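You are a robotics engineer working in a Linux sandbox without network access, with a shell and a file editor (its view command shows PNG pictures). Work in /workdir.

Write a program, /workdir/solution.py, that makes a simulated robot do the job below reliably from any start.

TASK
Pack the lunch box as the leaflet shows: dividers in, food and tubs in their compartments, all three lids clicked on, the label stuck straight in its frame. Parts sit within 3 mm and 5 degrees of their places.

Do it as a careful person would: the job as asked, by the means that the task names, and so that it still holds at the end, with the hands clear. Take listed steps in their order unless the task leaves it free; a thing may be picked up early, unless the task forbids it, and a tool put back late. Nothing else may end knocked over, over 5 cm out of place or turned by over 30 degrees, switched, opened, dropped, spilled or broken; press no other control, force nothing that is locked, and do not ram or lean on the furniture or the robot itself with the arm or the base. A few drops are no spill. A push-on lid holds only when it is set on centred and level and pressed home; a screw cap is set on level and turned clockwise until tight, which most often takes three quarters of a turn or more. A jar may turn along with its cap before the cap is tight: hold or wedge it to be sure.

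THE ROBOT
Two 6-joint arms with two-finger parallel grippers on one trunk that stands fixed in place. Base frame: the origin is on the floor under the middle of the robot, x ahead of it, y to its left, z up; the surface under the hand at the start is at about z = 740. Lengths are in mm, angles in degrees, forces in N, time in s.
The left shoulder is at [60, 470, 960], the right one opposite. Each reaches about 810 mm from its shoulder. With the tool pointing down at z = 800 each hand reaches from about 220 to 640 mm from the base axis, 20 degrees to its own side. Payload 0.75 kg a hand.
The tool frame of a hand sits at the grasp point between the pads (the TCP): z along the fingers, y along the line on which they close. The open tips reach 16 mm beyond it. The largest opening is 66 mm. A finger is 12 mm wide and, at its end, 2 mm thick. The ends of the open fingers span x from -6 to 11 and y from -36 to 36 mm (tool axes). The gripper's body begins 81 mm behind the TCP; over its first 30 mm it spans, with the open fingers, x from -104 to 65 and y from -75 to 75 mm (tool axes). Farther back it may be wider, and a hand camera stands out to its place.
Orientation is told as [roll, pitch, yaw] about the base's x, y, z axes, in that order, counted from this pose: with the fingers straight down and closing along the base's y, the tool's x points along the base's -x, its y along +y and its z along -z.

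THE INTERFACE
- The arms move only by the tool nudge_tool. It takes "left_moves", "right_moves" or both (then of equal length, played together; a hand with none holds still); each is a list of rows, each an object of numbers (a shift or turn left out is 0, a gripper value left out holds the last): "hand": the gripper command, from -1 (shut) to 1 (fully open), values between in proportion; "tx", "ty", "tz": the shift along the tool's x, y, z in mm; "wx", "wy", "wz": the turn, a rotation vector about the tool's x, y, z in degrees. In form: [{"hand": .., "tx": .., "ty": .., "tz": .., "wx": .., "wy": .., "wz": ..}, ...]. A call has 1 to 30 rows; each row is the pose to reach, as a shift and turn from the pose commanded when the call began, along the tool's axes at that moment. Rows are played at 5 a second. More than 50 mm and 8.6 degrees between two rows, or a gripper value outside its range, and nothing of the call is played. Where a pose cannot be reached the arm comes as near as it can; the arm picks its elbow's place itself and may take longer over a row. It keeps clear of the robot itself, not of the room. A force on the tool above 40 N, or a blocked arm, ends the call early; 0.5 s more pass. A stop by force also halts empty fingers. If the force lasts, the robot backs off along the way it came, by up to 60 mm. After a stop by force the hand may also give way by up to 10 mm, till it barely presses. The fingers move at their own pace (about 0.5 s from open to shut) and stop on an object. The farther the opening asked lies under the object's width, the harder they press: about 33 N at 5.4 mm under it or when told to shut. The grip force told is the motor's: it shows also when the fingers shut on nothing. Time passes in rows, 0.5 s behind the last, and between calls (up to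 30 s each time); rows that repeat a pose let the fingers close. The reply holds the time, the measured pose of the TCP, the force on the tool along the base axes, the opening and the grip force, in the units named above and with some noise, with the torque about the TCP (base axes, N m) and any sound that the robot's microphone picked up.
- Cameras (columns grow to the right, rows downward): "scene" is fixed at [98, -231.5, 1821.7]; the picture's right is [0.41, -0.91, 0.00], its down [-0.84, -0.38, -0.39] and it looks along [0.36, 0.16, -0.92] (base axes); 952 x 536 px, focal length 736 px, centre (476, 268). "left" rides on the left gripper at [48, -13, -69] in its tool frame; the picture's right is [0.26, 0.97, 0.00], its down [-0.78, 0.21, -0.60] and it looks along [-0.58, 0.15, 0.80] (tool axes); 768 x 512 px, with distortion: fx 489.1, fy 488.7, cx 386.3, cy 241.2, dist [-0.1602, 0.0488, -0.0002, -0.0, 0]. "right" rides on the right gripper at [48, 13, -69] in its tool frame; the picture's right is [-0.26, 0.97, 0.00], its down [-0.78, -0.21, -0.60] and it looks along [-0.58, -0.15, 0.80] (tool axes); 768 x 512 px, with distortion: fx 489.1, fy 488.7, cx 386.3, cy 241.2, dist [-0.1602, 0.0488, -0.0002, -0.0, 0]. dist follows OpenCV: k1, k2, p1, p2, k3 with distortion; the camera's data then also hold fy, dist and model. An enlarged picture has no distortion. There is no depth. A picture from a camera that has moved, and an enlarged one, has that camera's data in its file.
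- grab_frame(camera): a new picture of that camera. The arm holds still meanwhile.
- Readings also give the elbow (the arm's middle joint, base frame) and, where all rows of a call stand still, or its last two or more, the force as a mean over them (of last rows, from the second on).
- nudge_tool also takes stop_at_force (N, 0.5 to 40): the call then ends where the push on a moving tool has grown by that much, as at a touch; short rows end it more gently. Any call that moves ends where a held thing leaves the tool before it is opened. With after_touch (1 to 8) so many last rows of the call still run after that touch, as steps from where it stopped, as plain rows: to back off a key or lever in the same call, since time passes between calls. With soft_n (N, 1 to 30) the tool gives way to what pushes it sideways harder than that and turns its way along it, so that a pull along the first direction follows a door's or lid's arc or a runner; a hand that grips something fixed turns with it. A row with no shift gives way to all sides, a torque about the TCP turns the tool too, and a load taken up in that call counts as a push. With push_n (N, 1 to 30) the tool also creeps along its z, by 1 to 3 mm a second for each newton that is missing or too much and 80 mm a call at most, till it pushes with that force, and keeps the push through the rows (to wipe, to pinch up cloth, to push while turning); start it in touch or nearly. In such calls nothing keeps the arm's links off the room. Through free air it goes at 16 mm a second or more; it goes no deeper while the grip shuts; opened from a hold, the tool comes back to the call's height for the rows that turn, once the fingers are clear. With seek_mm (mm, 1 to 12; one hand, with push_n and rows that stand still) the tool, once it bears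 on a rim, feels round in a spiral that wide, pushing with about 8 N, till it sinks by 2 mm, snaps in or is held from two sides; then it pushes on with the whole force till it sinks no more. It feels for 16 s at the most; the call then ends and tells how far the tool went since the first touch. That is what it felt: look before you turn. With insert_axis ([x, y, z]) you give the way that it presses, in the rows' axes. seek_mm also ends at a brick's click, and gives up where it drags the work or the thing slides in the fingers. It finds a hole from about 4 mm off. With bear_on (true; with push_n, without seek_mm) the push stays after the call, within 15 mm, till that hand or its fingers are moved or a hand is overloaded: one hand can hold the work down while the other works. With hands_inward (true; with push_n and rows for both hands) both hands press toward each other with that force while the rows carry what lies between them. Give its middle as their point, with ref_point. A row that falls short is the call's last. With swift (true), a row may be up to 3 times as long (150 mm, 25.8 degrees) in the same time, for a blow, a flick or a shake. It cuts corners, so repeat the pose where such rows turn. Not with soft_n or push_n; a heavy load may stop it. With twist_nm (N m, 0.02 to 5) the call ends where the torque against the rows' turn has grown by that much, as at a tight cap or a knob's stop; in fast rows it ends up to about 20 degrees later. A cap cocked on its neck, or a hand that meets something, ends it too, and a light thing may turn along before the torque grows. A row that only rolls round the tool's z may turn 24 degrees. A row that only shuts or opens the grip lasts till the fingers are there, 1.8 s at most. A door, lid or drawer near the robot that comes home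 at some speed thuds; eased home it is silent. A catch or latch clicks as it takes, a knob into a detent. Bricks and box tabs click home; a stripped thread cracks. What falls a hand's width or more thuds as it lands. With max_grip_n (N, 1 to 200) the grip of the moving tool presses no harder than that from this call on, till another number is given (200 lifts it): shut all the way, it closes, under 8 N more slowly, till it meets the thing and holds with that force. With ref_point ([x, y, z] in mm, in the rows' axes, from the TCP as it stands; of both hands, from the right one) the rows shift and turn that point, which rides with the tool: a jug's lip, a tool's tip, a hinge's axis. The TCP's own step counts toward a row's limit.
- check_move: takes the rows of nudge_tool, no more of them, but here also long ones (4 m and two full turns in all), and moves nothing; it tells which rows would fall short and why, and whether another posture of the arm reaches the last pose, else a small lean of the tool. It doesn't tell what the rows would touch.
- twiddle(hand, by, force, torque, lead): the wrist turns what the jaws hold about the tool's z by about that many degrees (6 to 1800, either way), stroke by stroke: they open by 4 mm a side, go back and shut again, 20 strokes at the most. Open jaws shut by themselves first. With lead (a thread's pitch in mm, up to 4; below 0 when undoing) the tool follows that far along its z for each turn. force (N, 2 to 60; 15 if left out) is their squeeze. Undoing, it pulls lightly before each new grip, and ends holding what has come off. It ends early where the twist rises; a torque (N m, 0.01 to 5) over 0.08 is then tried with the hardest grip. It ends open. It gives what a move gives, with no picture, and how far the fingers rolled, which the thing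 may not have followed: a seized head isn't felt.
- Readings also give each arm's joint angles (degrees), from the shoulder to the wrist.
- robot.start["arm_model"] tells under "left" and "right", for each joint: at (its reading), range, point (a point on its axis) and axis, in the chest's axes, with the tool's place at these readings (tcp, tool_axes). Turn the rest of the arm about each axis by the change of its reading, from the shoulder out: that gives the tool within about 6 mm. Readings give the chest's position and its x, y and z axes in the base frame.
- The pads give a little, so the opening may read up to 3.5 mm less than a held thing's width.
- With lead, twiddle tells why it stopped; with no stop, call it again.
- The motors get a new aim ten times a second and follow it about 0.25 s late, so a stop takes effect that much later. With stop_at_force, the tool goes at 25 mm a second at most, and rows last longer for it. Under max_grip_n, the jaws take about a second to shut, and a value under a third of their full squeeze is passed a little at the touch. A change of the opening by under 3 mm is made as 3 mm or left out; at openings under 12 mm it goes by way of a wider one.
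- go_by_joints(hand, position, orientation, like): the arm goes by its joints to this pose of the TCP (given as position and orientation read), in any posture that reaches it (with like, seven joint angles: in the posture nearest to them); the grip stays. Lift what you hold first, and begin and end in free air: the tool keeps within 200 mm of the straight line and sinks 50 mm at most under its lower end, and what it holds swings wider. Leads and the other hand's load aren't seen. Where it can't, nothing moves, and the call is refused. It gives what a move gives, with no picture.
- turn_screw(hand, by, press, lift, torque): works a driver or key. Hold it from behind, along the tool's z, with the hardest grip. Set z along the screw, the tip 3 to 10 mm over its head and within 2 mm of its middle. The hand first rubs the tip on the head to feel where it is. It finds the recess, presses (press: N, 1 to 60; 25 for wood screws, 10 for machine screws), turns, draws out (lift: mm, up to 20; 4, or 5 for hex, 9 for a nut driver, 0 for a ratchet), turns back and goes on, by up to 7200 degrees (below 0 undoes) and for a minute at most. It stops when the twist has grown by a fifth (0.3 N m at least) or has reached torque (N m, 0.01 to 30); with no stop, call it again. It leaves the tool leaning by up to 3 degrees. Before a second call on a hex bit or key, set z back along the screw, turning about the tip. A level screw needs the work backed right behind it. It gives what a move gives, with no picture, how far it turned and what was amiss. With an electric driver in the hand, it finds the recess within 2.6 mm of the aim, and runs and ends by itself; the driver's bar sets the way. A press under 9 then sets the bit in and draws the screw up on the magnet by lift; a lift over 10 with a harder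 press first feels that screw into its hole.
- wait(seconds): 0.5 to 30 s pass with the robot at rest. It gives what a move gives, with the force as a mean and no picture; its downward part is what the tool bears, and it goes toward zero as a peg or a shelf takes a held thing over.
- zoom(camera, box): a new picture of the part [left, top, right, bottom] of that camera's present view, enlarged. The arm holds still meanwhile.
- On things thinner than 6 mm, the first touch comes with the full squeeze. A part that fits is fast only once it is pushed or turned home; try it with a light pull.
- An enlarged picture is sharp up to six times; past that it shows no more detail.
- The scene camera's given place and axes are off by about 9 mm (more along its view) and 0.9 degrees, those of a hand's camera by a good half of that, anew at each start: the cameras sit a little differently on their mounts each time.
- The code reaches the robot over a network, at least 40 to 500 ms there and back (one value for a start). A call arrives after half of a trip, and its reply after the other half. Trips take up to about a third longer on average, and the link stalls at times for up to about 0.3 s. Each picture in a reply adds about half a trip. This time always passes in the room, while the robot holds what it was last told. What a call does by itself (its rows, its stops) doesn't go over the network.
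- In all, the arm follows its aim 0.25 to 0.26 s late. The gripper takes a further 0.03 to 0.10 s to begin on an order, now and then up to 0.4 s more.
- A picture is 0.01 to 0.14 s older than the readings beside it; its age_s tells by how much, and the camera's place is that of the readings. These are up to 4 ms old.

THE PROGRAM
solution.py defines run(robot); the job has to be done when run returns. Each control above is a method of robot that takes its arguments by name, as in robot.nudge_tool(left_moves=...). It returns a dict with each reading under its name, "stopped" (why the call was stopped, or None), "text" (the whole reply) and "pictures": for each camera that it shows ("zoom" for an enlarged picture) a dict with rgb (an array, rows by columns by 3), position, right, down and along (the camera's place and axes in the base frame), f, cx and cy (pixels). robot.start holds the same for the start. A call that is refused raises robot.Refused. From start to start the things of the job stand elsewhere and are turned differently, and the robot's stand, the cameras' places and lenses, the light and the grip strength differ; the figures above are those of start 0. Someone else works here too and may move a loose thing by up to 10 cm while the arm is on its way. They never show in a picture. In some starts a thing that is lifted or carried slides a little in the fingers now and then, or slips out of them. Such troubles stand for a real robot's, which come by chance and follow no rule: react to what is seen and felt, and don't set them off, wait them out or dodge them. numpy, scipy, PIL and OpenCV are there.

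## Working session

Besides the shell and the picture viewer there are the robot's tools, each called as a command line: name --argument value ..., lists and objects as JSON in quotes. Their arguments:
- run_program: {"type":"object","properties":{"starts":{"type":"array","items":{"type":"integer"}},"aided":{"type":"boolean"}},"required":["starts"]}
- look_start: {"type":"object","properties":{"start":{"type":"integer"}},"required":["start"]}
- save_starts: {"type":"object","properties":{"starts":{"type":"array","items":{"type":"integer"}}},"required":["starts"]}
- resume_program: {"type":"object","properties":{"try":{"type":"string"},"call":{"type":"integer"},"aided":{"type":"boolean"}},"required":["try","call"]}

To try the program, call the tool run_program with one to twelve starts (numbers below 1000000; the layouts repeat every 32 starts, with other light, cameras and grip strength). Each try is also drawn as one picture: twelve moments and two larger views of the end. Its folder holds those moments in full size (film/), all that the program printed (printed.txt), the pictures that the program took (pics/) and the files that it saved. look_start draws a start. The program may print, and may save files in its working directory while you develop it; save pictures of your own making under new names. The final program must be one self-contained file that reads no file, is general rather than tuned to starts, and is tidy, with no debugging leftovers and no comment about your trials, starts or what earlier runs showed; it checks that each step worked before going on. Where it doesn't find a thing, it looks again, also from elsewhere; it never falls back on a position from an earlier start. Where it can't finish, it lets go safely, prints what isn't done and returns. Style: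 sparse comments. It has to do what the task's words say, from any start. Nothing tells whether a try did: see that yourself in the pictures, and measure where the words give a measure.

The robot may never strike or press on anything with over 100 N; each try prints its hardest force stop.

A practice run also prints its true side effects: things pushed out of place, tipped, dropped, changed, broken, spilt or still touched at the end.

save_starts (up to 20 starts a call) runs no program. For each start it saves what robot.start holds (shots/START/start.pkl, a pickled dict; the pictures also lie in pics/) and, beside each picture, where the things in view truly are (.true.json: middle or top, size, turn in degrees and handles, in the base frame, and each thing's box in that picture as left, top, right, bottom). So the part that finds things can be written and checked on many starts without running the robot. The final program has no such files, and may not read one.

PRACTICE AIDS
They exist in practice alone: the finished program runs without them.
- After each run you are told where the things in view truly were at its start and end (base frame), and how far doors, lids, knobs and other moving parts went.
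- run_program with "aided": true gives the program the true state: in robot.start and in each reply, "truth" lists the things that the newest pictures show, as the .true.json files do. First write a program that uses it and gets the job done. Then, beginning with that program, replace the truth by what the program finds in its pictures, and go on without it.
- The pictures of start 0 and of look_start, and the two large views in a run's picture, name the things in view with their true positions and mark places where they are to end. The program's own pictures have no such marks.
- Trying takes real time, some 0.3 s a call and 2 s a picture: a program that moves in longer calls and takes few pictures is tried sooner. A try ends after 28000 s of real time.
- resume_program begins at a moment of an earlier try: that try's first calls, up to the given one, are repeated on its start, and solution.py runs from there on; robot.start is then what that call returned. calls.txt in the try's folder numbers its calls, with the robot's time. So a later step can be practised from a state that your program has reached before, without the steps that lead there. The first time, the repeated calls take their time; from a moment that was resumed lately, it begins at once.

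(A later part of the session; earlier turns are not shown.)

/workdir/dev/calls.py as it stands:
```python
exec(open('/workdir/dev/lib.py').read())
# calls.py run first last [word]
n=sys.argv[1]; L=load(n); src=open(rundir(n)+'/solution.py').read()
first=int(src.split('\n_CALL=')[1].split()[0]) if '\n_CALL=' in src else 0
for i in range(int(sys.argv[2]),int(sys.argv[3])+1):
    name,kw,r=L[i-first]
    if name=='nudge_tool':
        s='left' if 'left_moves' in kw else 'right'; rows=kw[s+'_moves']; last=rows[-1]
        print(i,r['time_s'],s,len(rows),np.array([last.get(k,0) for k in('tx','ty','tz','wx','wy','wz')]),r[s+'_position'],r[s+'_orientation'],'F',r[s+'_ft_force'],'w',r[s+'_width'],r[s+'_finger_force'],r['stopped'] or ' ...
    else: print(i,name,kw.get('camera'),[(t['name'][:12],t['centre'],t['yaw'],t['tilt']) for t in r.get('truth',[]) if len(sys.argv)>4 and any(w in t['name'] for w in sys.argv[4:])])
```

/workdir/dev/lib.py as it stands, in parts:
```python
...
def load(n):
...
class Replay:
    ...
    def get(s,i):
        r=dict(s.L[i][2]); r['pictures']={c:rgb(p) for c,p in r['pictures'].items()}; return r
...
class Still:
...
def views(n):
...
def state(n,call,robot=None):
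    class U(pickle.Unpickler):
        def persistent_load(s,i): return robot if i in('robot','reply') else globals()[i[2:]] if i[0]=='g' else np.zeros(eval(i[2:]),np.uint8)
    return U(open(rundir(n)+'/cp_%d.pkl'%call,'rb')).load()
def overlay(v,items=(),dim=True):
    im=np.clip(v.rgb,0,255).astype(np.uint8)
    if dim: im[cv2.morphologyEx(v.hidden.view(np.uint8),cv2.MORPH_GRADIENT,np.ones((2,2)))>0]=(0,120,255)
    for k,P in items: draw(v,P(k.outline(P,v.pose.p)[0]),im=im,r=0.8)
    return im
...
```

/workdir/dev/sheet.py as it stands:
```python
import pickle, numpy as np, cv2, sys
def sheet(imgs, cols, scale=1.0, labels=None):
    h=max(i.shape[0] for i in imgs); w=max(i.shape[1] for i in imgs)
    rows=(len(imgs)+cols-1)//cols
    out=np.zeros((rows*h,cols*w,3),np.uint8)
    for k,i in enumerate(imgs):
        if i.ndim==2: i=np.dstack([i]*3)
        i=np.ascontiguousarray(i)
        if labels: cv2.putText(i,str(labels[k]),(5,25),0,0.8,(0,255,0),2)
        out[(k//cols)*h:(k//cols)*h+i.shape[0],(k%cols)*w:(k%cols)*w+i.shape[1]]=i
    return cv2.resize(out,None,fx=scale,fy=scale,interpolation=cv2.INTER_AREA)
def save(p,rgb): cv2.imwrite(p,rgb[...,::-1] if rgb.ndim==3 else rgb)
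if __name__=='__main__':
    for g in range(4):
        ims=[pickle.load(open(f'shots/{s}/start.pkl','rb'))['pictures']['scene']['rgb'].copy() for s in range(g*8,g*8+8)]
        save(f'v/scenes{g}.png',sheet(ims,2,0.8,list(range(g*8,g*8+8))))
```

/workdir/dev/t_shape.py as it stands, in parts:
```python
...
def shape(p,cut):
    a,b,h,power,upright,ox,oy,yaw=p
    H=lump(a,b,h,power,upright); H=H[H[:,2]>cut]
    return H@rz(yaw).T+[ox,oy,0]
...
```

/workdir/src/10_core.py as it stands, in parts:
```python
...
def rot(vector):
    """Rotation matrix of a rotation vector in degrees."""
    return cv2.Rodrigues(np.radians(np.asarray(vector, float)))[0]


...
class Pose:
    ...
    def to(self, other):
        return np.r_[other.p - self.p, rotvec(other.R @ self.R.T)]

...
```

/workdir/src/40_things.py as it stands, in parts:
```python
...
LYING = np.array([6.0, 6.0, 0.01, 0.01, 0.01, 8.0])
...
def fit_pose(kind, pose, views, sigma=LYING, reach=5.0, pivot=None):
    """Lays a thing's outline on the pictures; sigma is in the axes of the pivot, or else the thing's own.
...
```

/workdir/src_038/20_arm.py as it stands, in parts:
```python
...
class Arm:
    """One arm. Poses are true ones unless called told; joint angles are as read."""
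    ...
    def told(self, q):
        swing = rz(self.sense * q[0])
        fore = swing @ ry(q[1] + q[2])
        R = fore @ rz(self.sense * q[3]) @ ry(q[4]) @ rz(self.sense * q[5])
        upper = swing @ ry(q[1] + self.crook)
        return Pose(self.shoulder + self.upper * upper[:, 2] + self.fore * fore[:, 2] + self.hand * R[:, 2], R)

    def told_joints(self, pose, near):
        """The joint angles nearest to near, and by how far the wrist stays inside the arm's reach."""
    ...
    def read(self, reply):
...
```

```bash
cd /workdir; diff src_038/70_job.py src/70_job.py; cat dev/see.py; cat dev/lib.py; ls runs/040_start17 | head -30
```

```text
72c72
<     def lower(self, arm, goal, step):
---
>     def lower(self, arm, goal, step, lag=4.5):
81c81
<             if not done or arm.pose.p[2] - stage.p[2] > 4.5:
---
>             if not done or arm.pose.p[2] - stage.p[2] > lag:
93a94,97
>         if thing.kind in (LONG, SHORT):
>             # Seen nearly edge-on, a divider shows no more than whether it has slid far.
>             slid = np.linalg.norm(pose(thing.kind.hull) - (arm.pose * held)(thing.kind.hull), axis=1).max()
>             return arm.pose.inv() * pose if fitting > 0.8 and visible > 0.05 and slid > 8 else held
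142c146,148
<         if boxed and kind is TUB_LID:
---
>         if kind in (LONG, SHORT):
>             self.slot_in(arm, kind, goal, held)
>         elif boxed and kind is TUB_LID:
148,152c154,155
<             arm.settle(entry, 1.2, middle, 2.0, 0.5 if kind in (LONG, SHORT) else 1.2)
<         if kind in (LONG, SHORT):
<             self.lower(arm, tool, 12)
<             arm.go(tool.up(-4), speed=20, free=False)
<         else:
---
>             arm.settle(entry, 1.2, middle, 2.0, 1.2)
>         if kind not in (LONG, SHORT):
159a163,182
>     def slot_in(self, arm, kind, goal, held):
>         """Dips one end of a divider between its guides, sets it against that wall, and then lets the other end in."""
>         def tool(end, shift, first, second):
>             slope = np.degrees(np.arcsin((second - first) / (2 * kind.half[0])))
>             return goal * Pose([end * shift, 0, BOX[2] - FLOOR + (first + second) / 2], ry(end * slope)) * held.inv()
> 
>         def spare(end):
>             q = arm.joints(tool(end, 4, -11, 8), arm.q, 0.5, 0.0)
>             return -np.inf if q is None else min(np.abs(q - arm.limits.T).min(), abs(q[4]))
> 
>         end = max((1, -1), key=spare)
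>         arm.go(tool(end, -3.5, 7, 26), speed=50)
>         arm.settle(tool(end, -3.5, 7, 26), 1.0, held([end * kind.half[0], 0, 0]), 2.0, 0.5)
>         for stage in ((-3.5, -11, 8), (3, -11, 8), (4, -11, -11)):
>             arm.go(tool(end, *stage), speed=20, free=False)
>             dbg("      slot", end, tool(end, *stage).to(arm.pose), arm.force)
>         seated = (goal * Pose([end * 3, 0, 0]) * held.inv())
>         self.lower(arm, seated, 18, 7.5)
>         arm.go(seated.up(-5), speed=20, free=False)
> 
186,190c209,212
<     def relay(self, thing, goal):
<         """A plan to a free spot of the table from which the goal can be reached."""
<         kind = thing.kind
<         view = self.scene((370, 0), (180, 220))
<         top, seen, grid = view.flat(view.rgb, (370, 0), (180, 220), TABLE, 2.0)
---
>     def free_room(self, thing):
>         """Points of the table, and how far each is from anything but this thing."""
>         view = self.scene((400, 0), (210, 260))
>         top, seen, grid = view.flat(view.rgb, (400, 0), (210, 260), TABLE, 2.0)
198,203c220,235
<         reach = np.max([np.linalg.norm((grid - arm.shoulder)[..., :2], axis=-1) for arm in self.arms], 0)
<         badness = np.abs(reach - 560) + 3 * np.maximum(kind.half[0] + 30 - room, 0) + 1e4 * (room < kind.half[1] + 7)
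<         best, solids = None, self.solids(thing)
<         for _ in range(4):
<             index = np.unravel_index(badness.argmin(), badness.shape)
<             if badness[index] > 1e4 or best and best[0] < 8:
---
>         return grid, room
> 
>     def relay(self, thing, goal):
>         """The cost of going by way of a free spot of the table, and the plan to that spot."""
>         kind, solids, best = thing.kind, self.solids(thing), None
>         grid, room = self.free_room(thing)
>         reach = np.array([np.linalg.norm((grid - arm.shoulder)[..., :2], axis=-1) for arm in self.arms])
>         distances = [norm((thing.pose.p - arm.shoulder)[:2]) for arm in self.arms]
>         # The best spots are in easy reach of both hands; a far thing may first have to be drawn nearer to one.
>         wishes = [(np.abs(reach.max(0) - 560), False)] * 4
>         if min(distances) > 640:
>             wishes += [(np.abs(reach[np.argmin(distances)] - 590), True)] * 3
>         cramped = 3 * np.maximum(kind.half[0] + 30 - room, 0) + 1e4 * (room < kind.half[1] + 7)
>         for unease, nearer in wishes:
>             index = np.unravel_index((unease + cramped).argmin(), room.shape)
>             if cramped[index] >= 1e4 or best and best[0] < 8:
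210,213c242,246
<                 first = second and best_plan(self.arms, kind, thing.pose, spot, solids, self.leaflet)
<                 if first and (not best or first.cost + second.cost < best[0]):
<                     best = (first.cost + second.cost, first)
<             badness[np.linalg.norm(grid - grid[index], axis=-1) < 30] = 2e4
---
>                 rest = second.cost if second else 12 if nearer and unease[index] < 30 else None
>                 first = rest is not None and best_plan(self.arms, kind, thing.pose, spot, solids, self.leaflet)
>                 if first and (not best or first.cost + rest < best[0]):
>                     best = (first.cost + rest, first)
>             cramped[np.linalg.norm(grid - grid[index], axis=-1) < 30] = 2e4
276,279c309,315
<             if thing.box:
<                 view.hidden = blocked.copy()
<                 if thing.kind not in (LONG, SHORT):
<                     self.hide_others(view, thing)
---
>             view.hidden = blocked.copy()
>             if thing.slotted:
>                 pose, fitting, _ = fit_pose(thing.kind, self.box.pose * thing.place, [view], LYING * [0, 0.1, 1, 1, 1, 0.01] + 0.01, 1.5)
>                 thing.put(pose if fitting > 0.7 else thing.pose, self.box)
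>                 dbg("   lies", thing.kind.name, "%.2f" % fitting, thing.place.to(thing.seat)[[0, 1]], true_seat(thing))
>             elif thing.box:
>                 self.hide_others(view, thing)
exec(open('/workdir/dev/lib.py').read())
# see.py run scale cols call...
V=views(sys.argv[1]); calls=[int(a) for a in sys.argv[4:]] or list(V)
print(list(V))
save('v/a.png',sheet([overlay(V[k]) for k in calls],int(sys.argv[3]),float(sys.argv[2]),calls))
import sys, glob, pickle, os, json
sys.path.insert(0,'/workdir/dev')
exec(''.join(open(f).read() for f in sorted(glob.glob('/workdir/src/*.py'))), globals())
from sheet import sheet, save
np.set_printoptions(precision=2, suppress=True, linewidth=200)
def start(s): return pickle.load(open(f'/workdir/shots/{s}/start.pkl','rb'))
def truth(s):
    seen={}
    for c in ('scene','left','right'):
        for t in json.load(open(f'/workdir/shots/{s}/pics/000_{c}.true.json'))['things']: seen[(t['name'],tuple(t['centre']))]=t
    return list(seen.values())
def rundir(n):
    return sorted(glob.glob(f'/workdir/runs/{int(n):03d}_*'))[0] if str(n).isdigit() else sorted(glob.glob(f'/workdir/runs/{n}*'))[0]
def load(n):
    d=rundir(n); f=open(d+'/log.pkl','rb'); L=[]
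    while True:
        try: L.append(pickle.load(f))
        except EOFError: break
    files=sorted(glob.glob(d+'/pics/*.png'),key=lambda s:int(os.path.basename(s).split('_')[0])); by={}
    for x in files: by.setdefault(x.split('_')[-1][:-4],[]).append(x)
    for name,kw,r in L:
        for c,p in r['pictures'].items(): p['file']=by[c].pop(0)
    return L
def rgb(p):
    p=dict(p); p['rgb']=cv2.imread(p['file'])[...,::-1].copy(); return p
class Done(BaseException): pass
class Replay:
    class Refused(Exception): pass
    def __init__(s,n):
        s.L=load(n); s.n=0; s.start=s.get(0)
    def get(s,i):
        r=dict(s.L[i][2]); r['pictures']={c:rgb(p) for c,p in r['pictures'].items()}; return r
    def __getattr__(s,name):
        def call(**kw):
            s.n+=1
            if s.n>=len(s.L) or s.L[s.n][0]!=name: raise Done(f'diverged at {s.n} {name}')
            return s.get(s.n)
        return call
class Still:
    def __init__(s,st): s.start=st
def draw(view,P,col=(0,255,0),im=None,r=1):
    im=np.clip(view.rgb,0,255).astype(np.uint8) if im is None else im
    for u in view.project(np.reshape(P,(-1,3))):
        if np.abs(u).max()<5000: cv2.circle(im,tuple(np.round(u*16).astype(int).tolist()),int(16*r),col,-1,cv2.LINE_AA,4)
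    return im

def true_scene(s):
    st=start(s); p=st['pictures']['scene']; v=View(p,told_pose(p))
    ts=[t for t in json.load(open(f'/workdir/shots/{s}/pics/000_scene.true.json'))['things'] if 'box' in t and max(t['size'])<75]
    X=np.array([t['centre'] for t in ts]); uv=np.array([[(t['box'][0]+t['box'][2])/2,(t['box'][1]+t['box'][3])/2] for t in ts])
    x=solve(lambda y:(v.project(X,v.pose.nudged(y))-uv).ravel()/0.6,np.zeros(6),[9,9,12,1,1,1],scale=2.0,rounds=8)[0]
    return v.pose.nudged(x)

def dbg(*a): print(*a)
def checkpoint(s): pass
def truth_of(*a): return ''
def pic(n,call):
    f=glob.glob(rundir(n)+'/pics/%03d_*.png'%call)[0]; p=json.load(open(f[:-3]+'json')) if os.path.exists(f[:-3]+'json') else {}
    return f
def views(n):
    L=load(n); f=open(rundir(n)+'/views.pkl','rb'); out={}; src=open(rundir(n)+'/solution.py').read()
    first=int(src.split('\n_CALL=')[1].split()[0]) if '\n_CALL=' in src else 0
    class Lazy(dict):
        def __getitem__(s,k):
            c,p,R,h,w=dict.__getitem__(s,k); r=L[c-first][2]; v=View(rgb(list(r['pictures'].values())[0]),Pose(p,R),w)
            v.hidden=np.unpackbits(h)[:v.hidden.size].reshape(v.hidden.shape).astype(bool); v.truth=r.get('truth'); v.name=list(r['pictures'])[0]+str(L[c-first][1].get('camera')); return v
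    out=Lazy()
    while True:
        try: e=pickle.load(f); out[e[0]]=e
        except EOFError: return out
def state(n,call,robot=None):
    class U(pickle.Unpickler):
        def persistent_load(s,i): return robot if i in('robot','reply') else globals()[i[2:]] if i[0]=='g' else np.zeros(eval(i[2:]),np.uint8)
    return U(open(rundir(n)+'/cp_%d.pkl'%call,'rb')).load()
def overlay(v,items=(),dim=True):
    im=np.clip(v.rgb,0,255).astype(np.uint8)
    if dim: im[cv2.morphologyEx(v.hidden.view(np.uint8),cv2.MORPH_GRADIENT,np.ones((2,2)))>0]=(0,120,255)
    for k,P in items: draw(v,P(k.outline(P,v.pose.p)[0]),im=im,r=0.8)
    return im
def edgeview(v,k,P,mm=3,crop=None,scale=1):
    """outline (green) and found edges (red)"""
    sc=v.pixels_per_mm(P.p); img=cv2.GaussianBlur(k.image(v.rgb,v.brightness),(0,0),max(0.5,0.2*k.rough*sc))
    o=placed(P,k.outline(P,v.pose.p)); ok,uv,nrm,vis=v.edges(img,o,max(2,round(mm*sc)),0.3/max(1,0.25*k.rough*sc))
    pu=v.project(o[0]); lo=np.maximum(pu.min(0)-20,0).astype(int); hi=np.minimum(pu.max(0)+20,v.size).astype(int)
    im=overlay(v)[lo[1]:hi[1],lo[0]:hi[0]]; scale=crop/max(im.shape[:2]) if crop else scale
    im=cv2.resize(im,None,fx=scale,fy=scale,interpolation=cv2.INTER_CUBIC)
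    for pts,col in ((pu,(0,255,0)),(uv[ok],(0,0,255))):
        for u in pts: cv2.circle(im,tuple(np.round(((u-lo+0.5)*scale-0.5)*16).astype(int).tolist()),20,col,-1,cv2.LINE_AA,4)
    return im
calls.txt
cp_103.pkl
cp_65.pkl
dev.txt
film
film.png
log.pkl
pics
printed.txt
solution.py
views.pkl
```

```bash
cd /workdir; cat dev/t_hand2.py; python3 dev/see.py 040_start17 1.0 2 69 79 91 112 && echo ok
```

```text
exec(open('/workdir/dev/t_hand.py').read().split("if __name__")[0])
for n in sys.argv[1:]:
    txt=open(rundir(n)+'/dev.txt').read()
    for k,c,arm,kind,vs,true,est in cases(n):
        m=re.search(r'\[%d\]    in hand \[(.*?)\] fit (\S+) vis (\S+)'%k,txt); x=np.array(m[1].split(),float)
        p=est.p-arm.pose.R@x[:3]; prior=Pose(p,est.R)
        pose,fit,vis=fit_pose(kind,prior,vs,SLIDING,7.0,arm.pose*Pose(PAD))
        pose2,fit2,vis2=fit_pose(kind,prior,vs[1:],SLIDING*[1,1,1,1,1,0.2],7.0,arm.pose*Pose(PAD))
        f=lambda P:'%4.1f %4.1f %4.1f %4.1f %4.1f'%(*(true.inv()*P).p,*rotvec((true.inv()*P).R)[1:])
        g=true.inv()(arm.pose(PAD)); lean=re.findall(r'\[(\d+)\] \w+ divider .* lean (\d+)',txt); lean=[l for a,l in lean if int(a)<k][-1]
        print(n[4:].ljust(7),k,kind.name[0],'lean',lean,'pad %3.0f %2.0f'%(g[0]*np.sign(true.R[:,0]@-arm.pose.R[:,0]),g[2]),'prior',f(prior)[:14],'| both',f(pose),'%.2f %.2f'%(fit,vis),'| hand',f(pose2),'%.2f %.2f'%(fit2,vis2))
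[3, 4, 58, 59, 60, 61, 62, 63, 66, 69, 78, 79, 90, 91, 103, 104, 106, 111, 112, 121, 122, 132, 133, 143, 144, 153, 154]
ok
```

View /workdir/v/a.png

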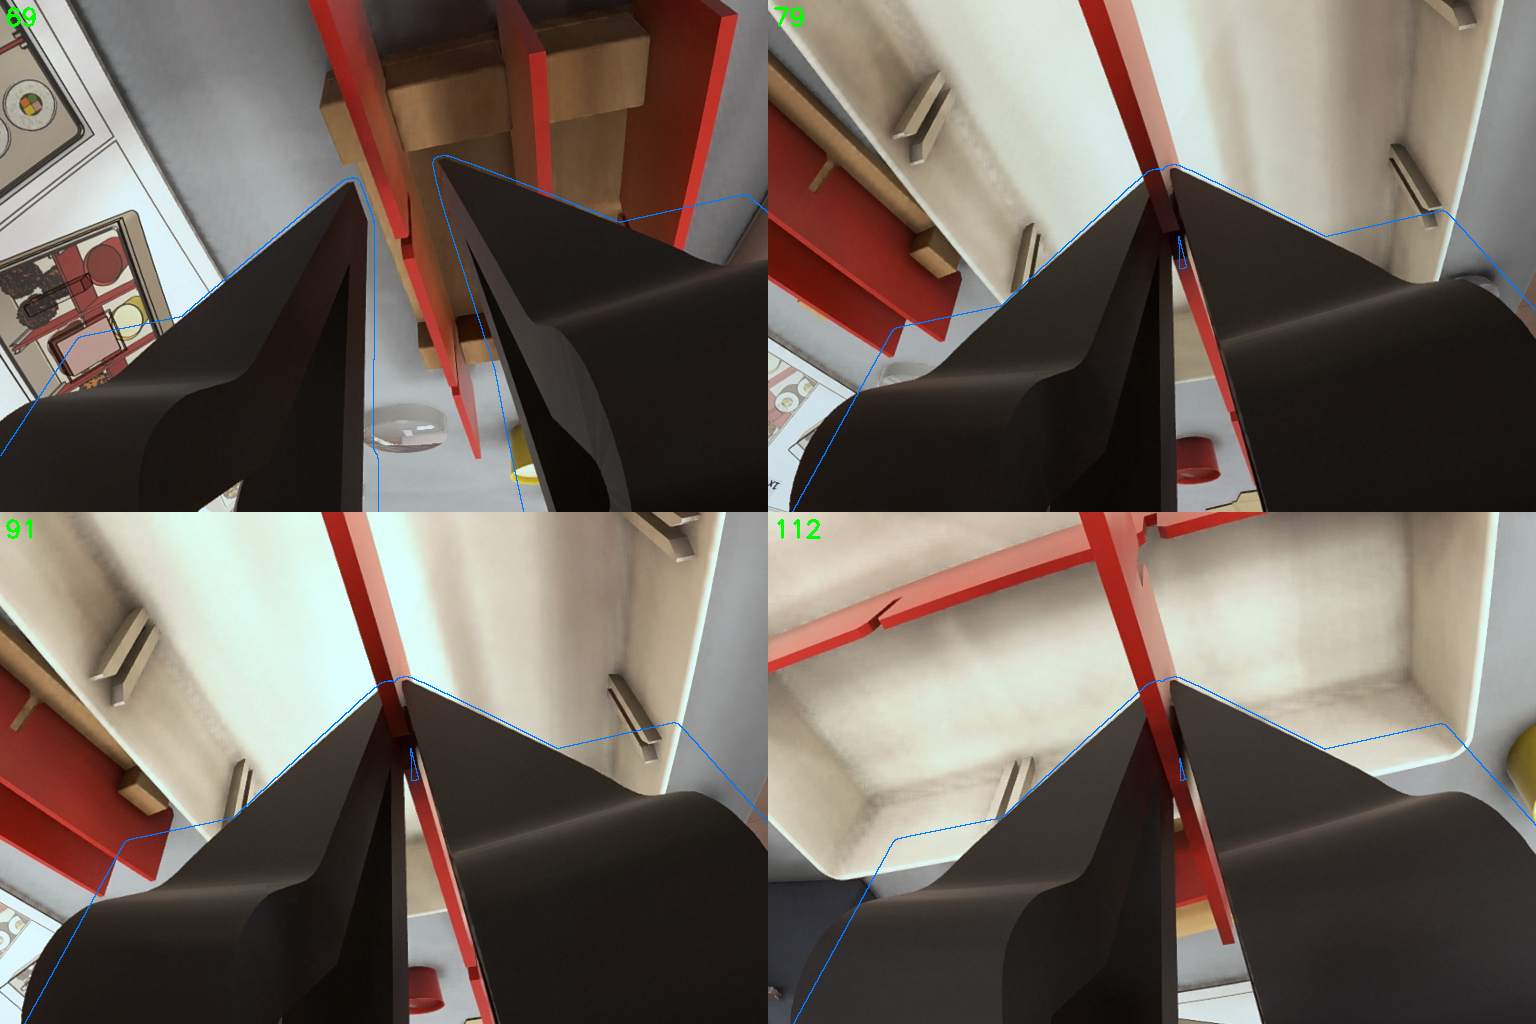

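```bash
cd /workdir; cat > dev/t_crop.py <<'E'
exec(open('/workdir/dev/lib.py').read())
# t_crop.py run  call,x0,y0,x1,y1 ...
V=views(sys.argv[1]); ims=[]
for a in sys.argv[2:]:
    k,x0,y0,x1,y1=map(int,a.split(','))
    im=np.clip(V[k].rgb,0,255).astype(np.uint8)[y0:y1,x0:x1]; s=600/max(im.shape[:2])
    im=cv2.resize(im,None,fx=s,fy=s,interpolation=cv2.INTER_CUBIC); o=np.zeros((600,600,3),np.uint8); o[:im.shape[0],:im.shape[1]]=im; ims.append(o)
save('v/a.png',sheet(ims,2,1.0,sys.argv[2:]))
E
python3 dev/t_crop.py 040_start17 79,0,150,220,370 91,50,60,220,230 91,580,140,700,270 112,200,0,460,200 && echo ok
```

```text
ok
```

View /workdir/v/a.png

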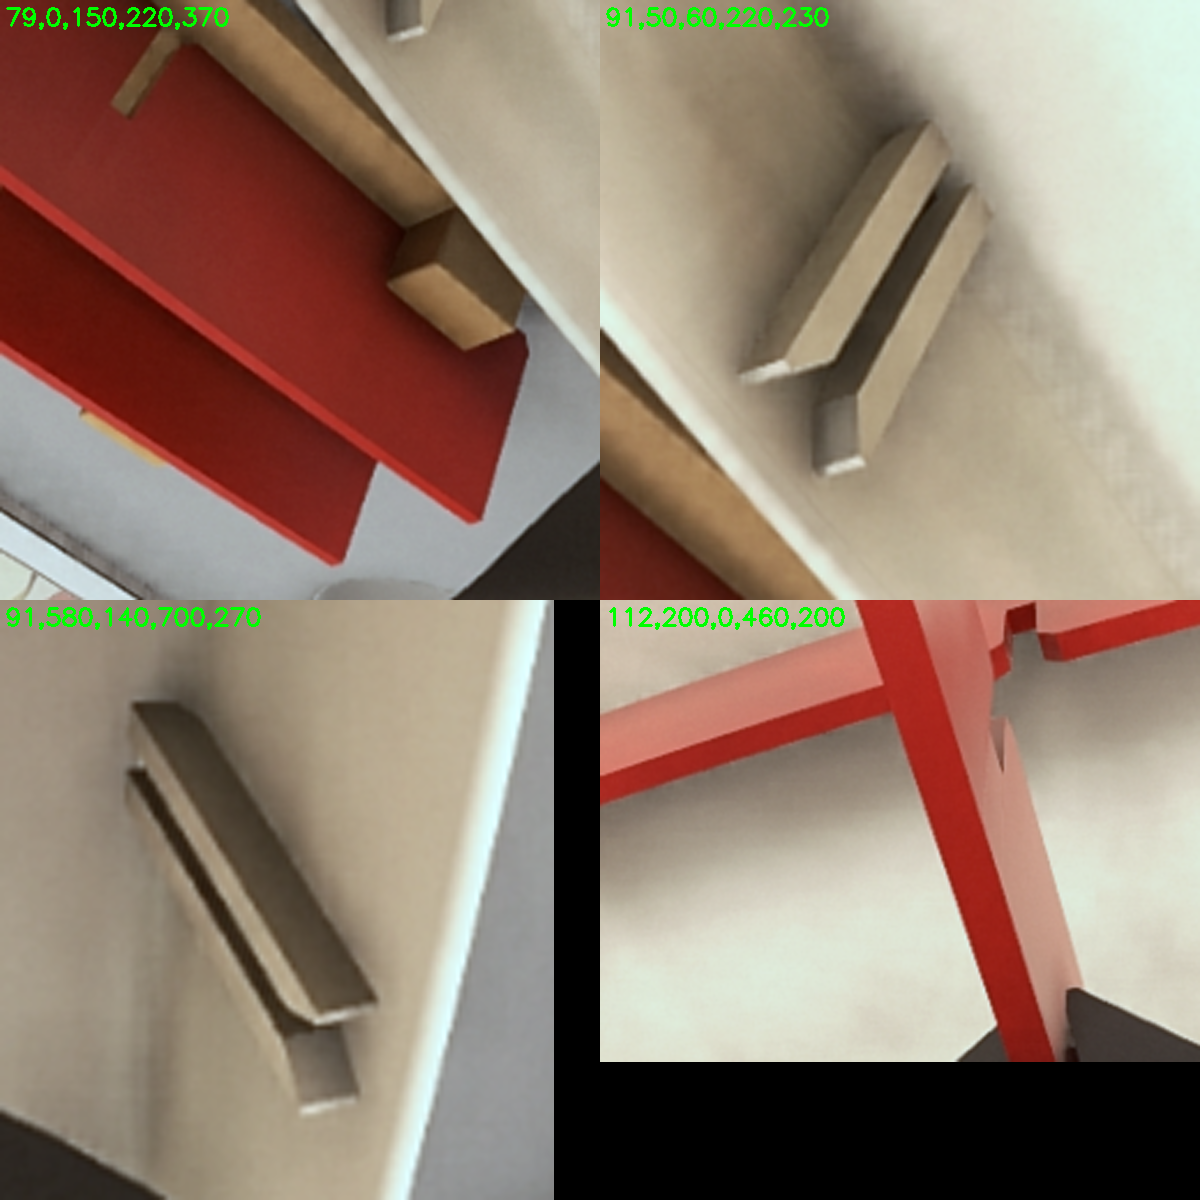

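```bash
cd /workdir; cat > dev/t_spot.py <<'E'
exec(open('/workdir/dev/lib.py').read())
VERBOSE=1
ims=[]
for n,cp,k in (('040_start18',65,68),('040_start18',71,75),('040_start46',65,68),('040_start26',None,None)):
    if cp is None: continue
    V=views(n); c=state(n,cp,Still(load(n)[0][2])); t=c.things[0]
    v=V[k]; P=t.pose
    if P is None:
        P=t.last
    pose,f,vis=fit_pose(t.kind,P,[v],LYING*[0,1,1,1,1,0.3]+0.01,6.0); print(n,k,P.to(pose),f,vis)
    ims.append(overlay(v,[(t.kind,P)]))
save('v/a.png',sheet(ims,2,1.0,list('abcd')))
E
python3 dev/t_spot.py; grep -v -E "sight|calib|scene|slot|lower" runs/040_start26/dev.txt | cut -c1-190 | head -40
```

```text
      fit long divider [ 0.    0.73  0.   -0.   -0.   -0.08  0.03] 22 24
040_start18 68 [ 0.73 -0.07  0.   -0.    0.   -0.08] 0.9166666666666666 0.09876543209876543
      fit long divider [ 0.    0.41  0.   -0.   -0.    0.04  0.09] 45 47
040_start18 75 [ 0.41 -0.04  0.   -0.    0.    0.04] 0.9574468085106383 0.19421487603305784
      fit long divider [ 0.    0.87  0.    0.    0.   -4.16  0.06] 11 77
040_start46 68 [ 0.87  0.01  0.    0.   -0.   -4.16] 0.14285714285714285 0.3117408906882591
[57] box [ 405.89 -239.67  740.  ] -107.35463666355626 [([409.0, -237.0, 765.0], -106.0, 0)] [array([1.18, 1.  , 0.81]), array([1.1, 1. , 0.9])] [1.08 0.99 0.93]
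== checkpoint 64 t 154.6
[65] long divider right boxed cost 18.3 lean 21 [ 405.89 -239.67  744.  ] [ 16.05  64.94  37.52  14.12  63.52 102.09] [ 23.64  21.97 123.99  32.86  24.29  98.97]
[67]    mishap the long divider isn't where it was
== checkpoint 70 t 166.8
[72] long divider right boxed cost 18.3 lean 21 [ 405.82 -239.78  744.  ] [ 16.05  64.94  37.52  14.12  63.52 102.09] [ 23.63  21.96 124.02  32.88  24.28  98.94]
[74]    mishap the long divider isn't where it was
== checkpoint 76 t 187.0
[78] long divider right boxed cost 18.3 lean 21 [ 405.82 -239.77  744.  ] [ 16.05  64.94  37.52  14.12  63.52 102.09] [ 23.63  21.96 124.02  32.89  24.28  98.94]
[80]    spot [ 0.15 -0.01 -0.1 ]
[87]    grip [ 3.21  2.54  9.66  0.26 -0.61  0.09] width 2.2 force 33.5
   <call 88 t=212.3> stopped in row 5 (right hand): the held thing left the tool; the commanded pose is now the measured one []
[88]    mishap the right hand was stopped on its way
[88]    mishap the right hand was stopped on its way
== checkpoint 90 t 216.9
[94] long divider right boxed cost 19.5 lean 21 [ 405.82 -239.78  744.  ] None [ 23.63  21.96 124.02  32.89  24.28  98.93]
[96]    spot [ 0.29 -0.01 -0.08]
[99]    grip [ 2.79 -0.7  -0.77  0.1  -0.36 -0.48] width 2.2 force 33.3
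[102]    trim [-0.34  0.33  0.16  0.05  0.07  0.02] 28 30
[102]    in hand [-0.06  0.05 -1.41 -0.01 -0.02  0.1 ] fit 0.98 vis 0.30 [ 406.76 -243.29  807.16] -107.6 1.0 [([410.0, -240.0, 826.0], -107.0, 1)]
[102]    inject [-3.5  0.7  2.5]
[111]    release [ 2.71  2.49 -0.58  0.7  -1.   -0.06] [-4.1 -1.9 19.1]
[115]    lies long divider 0.89 [-0.    0.79] ('true', array([-1.3,  0.7,  0. ]), 0, 0)
== checkpoint 115 t 276.0
[116] short divider right boxed cost 5.8 lean 10 [ 419.9  -200.09  744.01] [ 21.88  59.51  46.37   5.21  68.71 112.68] [33.29 41.28 83.03  3.81 60.79 47.21]
[118]    spot [-0.2   0.01 -0.13]
[121]    grip [ 0.48 -0.96 -2.94 -0.06  0.2   0.15] width 1.9 force 32.9
[124]    trim [-0.29  0.27  0.13 -0.4  -0.3   0.05] 85 87
[124]    in hand [-1.29 -0.48  0.99 -0.11  0.13  0.14] fit 0.99 vis 0.28 [ 422.59 -203.52  801.86] -17.9 1.0 [([424.0, -200.0, 823.0], -17.0, 1)]
[124]    inject [ 3.5 -0.7 -2.5]
[132]    release [-5.85  3.21 -0.01  0.21 -0.21  0.17] [-2.5 -1.3  6.5]
[136]    lies long divider 0.90 [-0.    0.59] ('true', array([0., 0., 0.]), 0, 0)
[136]    lies short divider 0.89 [-0.57  0.  ] ('true', array([-0.8,  0.6,  0. ]), 0, 0)
== checkpoint 136 t 314.8
[137] short divider right boxed cost 13.4 lean 30 [ 390.02 -274.13  744.01] [14.42 65.55 39.36 26.43 67.86 98.51] [21.47 43.18 85.38 13.   75.23 31.42]
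[139]    spot [ 0.26 -0.01 -0.06]
[146]    grip [ 0.07  0.37 -1.45  0.09 -0.02 -0.18] width 1.9 force 32.8
[149]    trim [-0.06 -0.46 -0.48 -0.12  0.02 -0.01] 88 171
[149]    in hand [-0.31 -0.12 -0.22 -0.15 -0.08  0.02] fit 0.99 vis 0.28 [ 389.18 -276.17  803.  ] -17.0 0.4 [([392.0, -274.0, 823.0], -16.0, 0)]
[149]    inject [3.5 0.7 2.5]
```

View /workdir/v/a.png

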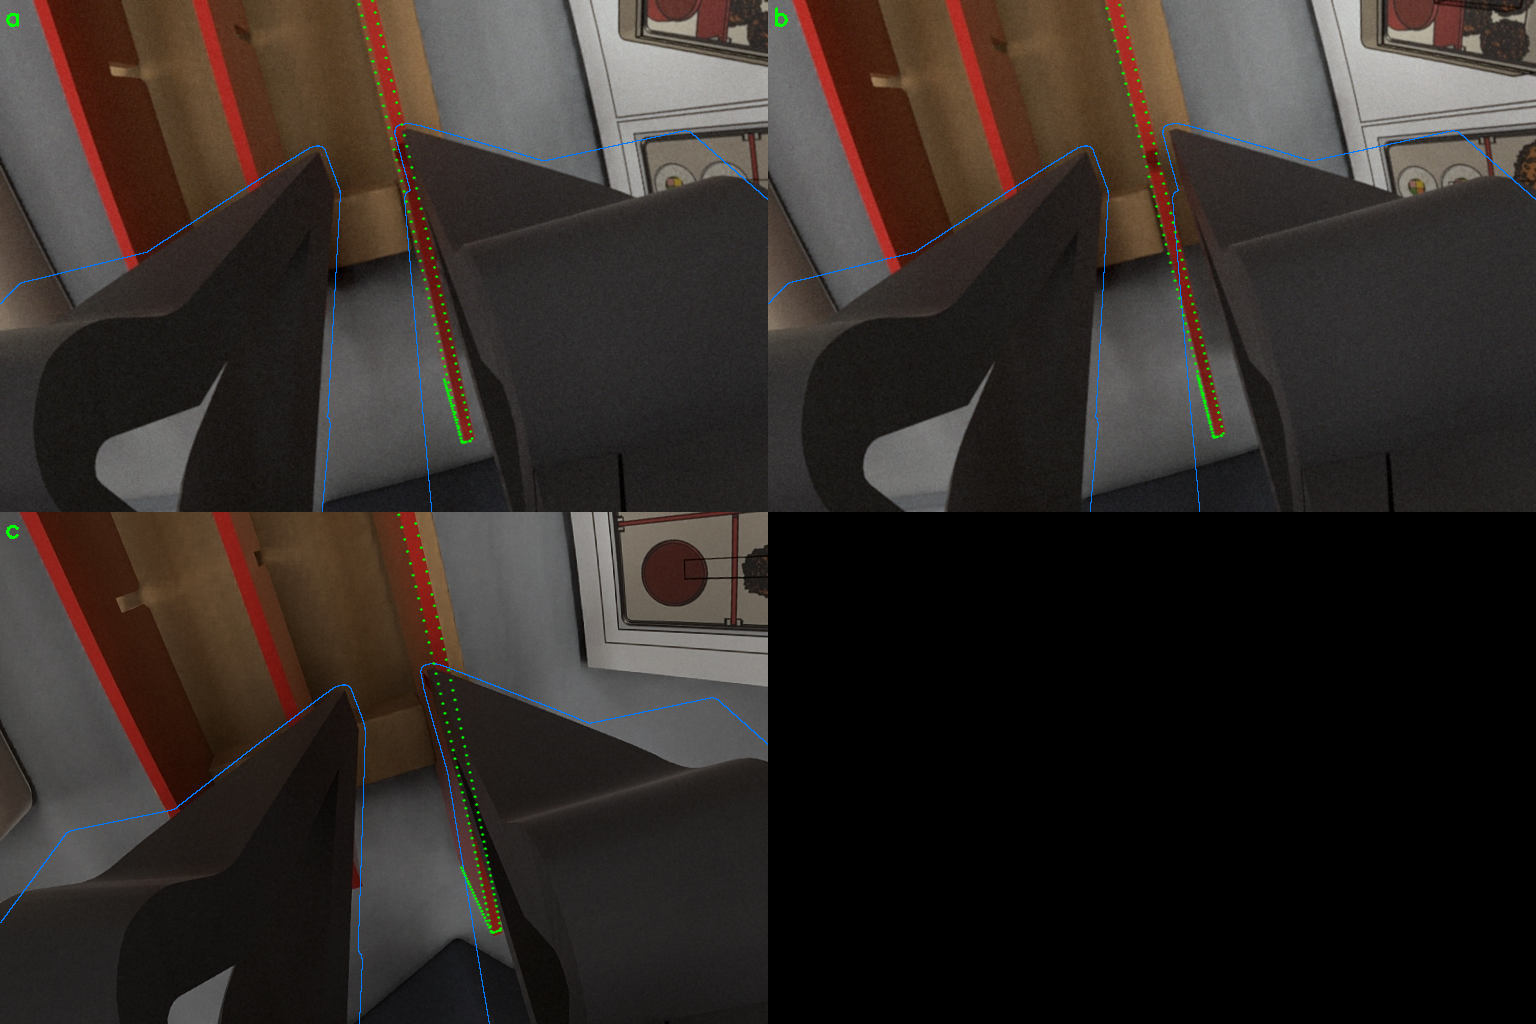

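```bash
cd /workdir; python3 dev/calls.py 040_start26 79 89 long; grep -E "^\[8[0-8]\]" runs/040_start26/dev.txt | cut -c1-200
```

```text
79 201.7 right 19 [-297.62  369.88  257.48  -19.12    7.33   75.4 ] [659.8, -253.3, 811.4] [10.3, 15.9, -89.3] F [-3.9, -1.6, 1.2] w 17.0 0.0  
80 grab_frame right [('long divider', [668.0, -211.0, 766.0], -92.0, 0)]
81 203.2 right 2 [-11.51   3.95 -14.66  -0.98   0.33  -0.2 ] [656.4, -262.6, 807.1] [9.6, 16.0, -89.6] F [14.8, 4.3, -2.6] w 17.0 0.0  
82 205.5 right 8 [ 2.43 -5.85 46.97  0.53  0.01  0.21] [664.1, -252.6, 778.5] [10.5, 16.5, -89.7] F [-11.7, -3.5, 1.9] w 17.0 0.0  
83 206.4 right 1 [  4.76   1.8  -11.69  -0.4    0.13  -0.51] [660.3, -253.4, 774.5] [9.7, 16.2, -90.0] F [7.9, 2.6, -4.0] w 17.0 0.0  
84 207.4 right 1 [ 2.62  2.75 -3.36 -0.59  0.11 -0.13] [661.4, -252.5, 778.7] [9.9, 16.3, -89.7] F [-2.1, 0.0, -3.0] w 17.0 0.0  
85 208.3 right 1 [-1.47 -3.59  5.88  0.85 -0.17 -0.08] [661.0, -250.1, 779.7] [10.0, 16.3, -89.4] F [-8.0, -2.3, -0.8] w 17.0 0.2  
86 209.2 right 1 [-5.19  2.93 -2.15 -0.24 -0.08  0.44] [664.1, -248.8, 789.6] [10.6, 16.5, -88.9] F [-13.0, -3.7, 0.8] w 17.0 0.1  
87 210.3 right 1 [0. 0. 0. 0. 0. 0.] [665.8, -248.6, 789.6] [11.1, 16.6, -89.2] F [10.8, 2.5, 4.4] w 2.2 33.5  
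88 212.3 right 21 [  -0.32 -256.31 -119.51    3.08    0.17   14.53] [666.3, -249.7, 843.4] [10.9, 16.3, -89.6] F [8.4, 2.1, 1.1] w 0.0 25.6 stopped in row 5 (right hand): the held thing left the tool; the commanded pose is now the measured one 
89 216.9 right 19 [-202.88 -330.29 -361.12   20.19   -6.71  -75.37] [274.4, -529.1, 1066.8] [0.9, -0.5, -15.2] F [4.5, 0.1, 2.3] w 0.0 26.1  
[80]    spot [ 0.15 -0.01 -0.1 ]
[82]       lower [ 1.54 -1.4  -1.38  0.17 -0.04 -0.32] [-11.7  -3.5   1.9]
[87]    grip [ 3.21  2.54  9.66  0.26 -0.61  0.09] width 2.2 force 33.5
[88]    mishap the right hand was stopped on its way
[88]    mishap the right hand was stopped on its way
```

```bash
cd /workdir; cat > dev/t_joint.py <<'E'
exec(open('/workdir/dev/lib.py').read())
# t_joint.py run first last side : read joints and the integrated command
L=load(sys.argv[1]); side=sys.argv[4]; a=Arm(Still(L[0][2]),side); cmd=a.q.copy()
for i,(name,kw,r) in enumerate(L[1:int(sys.argv[3])+1],1):
    if name=='nudge_tool' and side+'_moves' in kw:
        last=kw[side+'_moves'][-1]; v=np.array([last.get(k,0) for k in('tx','ty','tz','wx','wy','wz')])
        a.read(r); cmd=a.told_joints(a.told(cmd)*Pose(v[:3],rot(v[3:])),a.q)[0]
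        if r['stopped']: cmd=a.q.copy()
        if i>=int(sys.argv[2]): print(i,len(kw[side+'_moves']),'q',a.q,'cmd',cmd[:3],'lag',cmd-a.q,'z',r[side+'_position'][2],r[side+'_ft_force'])
    elif name=='go_by_joints' and kw['hand']==side: a.read(r); cmd=a.q.copy()
E
python3 dev/t_joint.py 040_start26 72 100 right
```

```text
73 19 q [ 16.17  60.75  39.37  13.19  66.24 103.37] cmd [16.35 60.47 39.7 ] lag [ 0.18 -0.28  0.33 -0.05 -0.76  0.09] z 812.5 [-13.2, -3.8, 1.5]
75 20 q [-15.86 -26.21 113.74   0.71  91.88  -0.74] cmd [-15.46 -26.31 113.73] lag [ 0.41 -0.09 -0.02 -0.92  0.15  0.24] z 1068.7 [4.4, -0.2, 2.5]
79 19 q [ 16.05  61.43  38.31  13.42  66.4  102.9 ] cmd [16.34 60.89 39.08] lag [ 0.29 -0.54  0.77 -0.2  -0.57  0.53] z 811.4 [-3.9, -1.6, 1.2]
81 2 q [ 15.18  60.26  41.41  14.03  65.32 101.71] cmd [14.86 57.85 43.05] lag [-0.32 -2.41  1.64 -0.19 -1.09 -0.33] z 807.1 [14.8, 4.3, -2.6]
82 8 q [ 15.87  65.32  37.07  14.24  63.45 102.29] cmd [16.18 64.8  37.86] lag [ 0.31 -0.52  0.79 -0.42 -0.71  0.17] z 778.5 [-11.7, -3.5, 1.9]
83 1 q [ 15.92  65.11  38.12  14.13  63.4  102.44] cmd [16.31 63.11 38.84] lag [ 0.39 -2.    0.73 -0.38 -0.43 -0.18] z 774.5 [7.9, 2.6, -4.0]
84 1 q [ 15.95  65.06  37.43  14.17  63.96 102.34] cmd [16.42 62.92 38.45] lag [ 0.48 -2.14  1.02 -0.54 -1.05  0.08] z 778.7 [-2.1, 0.0, -3.0]
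85 1 q [ 16.17  65.05  37.27  14.14  64.05 102.31] cmd [16.48 63.75 37.94] lag [ 0.32 -1.3   0.68 -0.48 -0.59 -0.01] z 779.7 [-8.0, -2.3, -0.8]
86 1 q [ 16.16  64.92  35.71  14.14  65.18 102.24] cmd [15.93 63.74 37.77] lag [-0.23 -1.19  2.06 -0.49 -1.63  0.03] z 789.6 [-13.0, -3.7, 0.8]
87 1 q [ 16.18  64.85  35.95  14.06  64.44 102.56] cmd [15.93 63.74 37.77] lag [-0.25 -1.11  1.83 -0.42 -0.89 -0.29] z 789.6 [10.8, 2.5, 4.4]
88 21 q [ 16.17  61.98  31.22  12.99  72.   104.92] cmd [16.17 61.98 31.22] lag [0. 0. 0. 0. 0. 0.] z 843.4 [8.4, 2.1, 1.1]
89 19 q [-16.23 -26.22 114.11   0.91  91.63  -1.  ] cmd [-15.21 -25.48 113.54] lag [ 1.01  0.74 -0.57 -1.05  0.59  0.74] z 1066.8 [4.5, 0.1, 2.3]
95 19 q [ 15.26  62.92  35.43  13.44  68.47 102.71] cmd [15.63 63.21 35.48] lag [ 0.37  0.29  0.05  0.13 -0.49  0.4 ] z 810.5 [-13.1, -3.5, 1.4]
97 2 q [ 14.38  61.51  38.99  14.13  66.26 101.09] cmd [14.15 60.19 39.52] lag [-0.22 -1.32  0.54  0.02 -0.19 -0.17] z 807.1 [15.7, 4.1, -2.7]
98 7 q [ 15.14  67.09  33.22  13.86  66.12 102.15] cmd [15.47 67.35 33.74] lag [ 0.33  0.26  0.52  0.01 -0.96  0.02] z 779.3 [-13.6, -4.2, 1.5]
99 1 q [ 15.14  66.97  33.63  14.02  65.06 102.16] cmd [15.47 67.35 33.74] lag [ 0.33  0.38  0.11 -0.15  0.1   0.  ] z 779.1 [-7.1, -2.9, 0.6]
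100 21 q [ 23.31  11.76 123.23  22.79  32.78 110.08] cmd [ 23.88  11.63 123.22] lag [ 0.56 -0.13 -0.01  0.05  0.36  0.71] z 840.2 [5.3, 0.9, -3.3]
```

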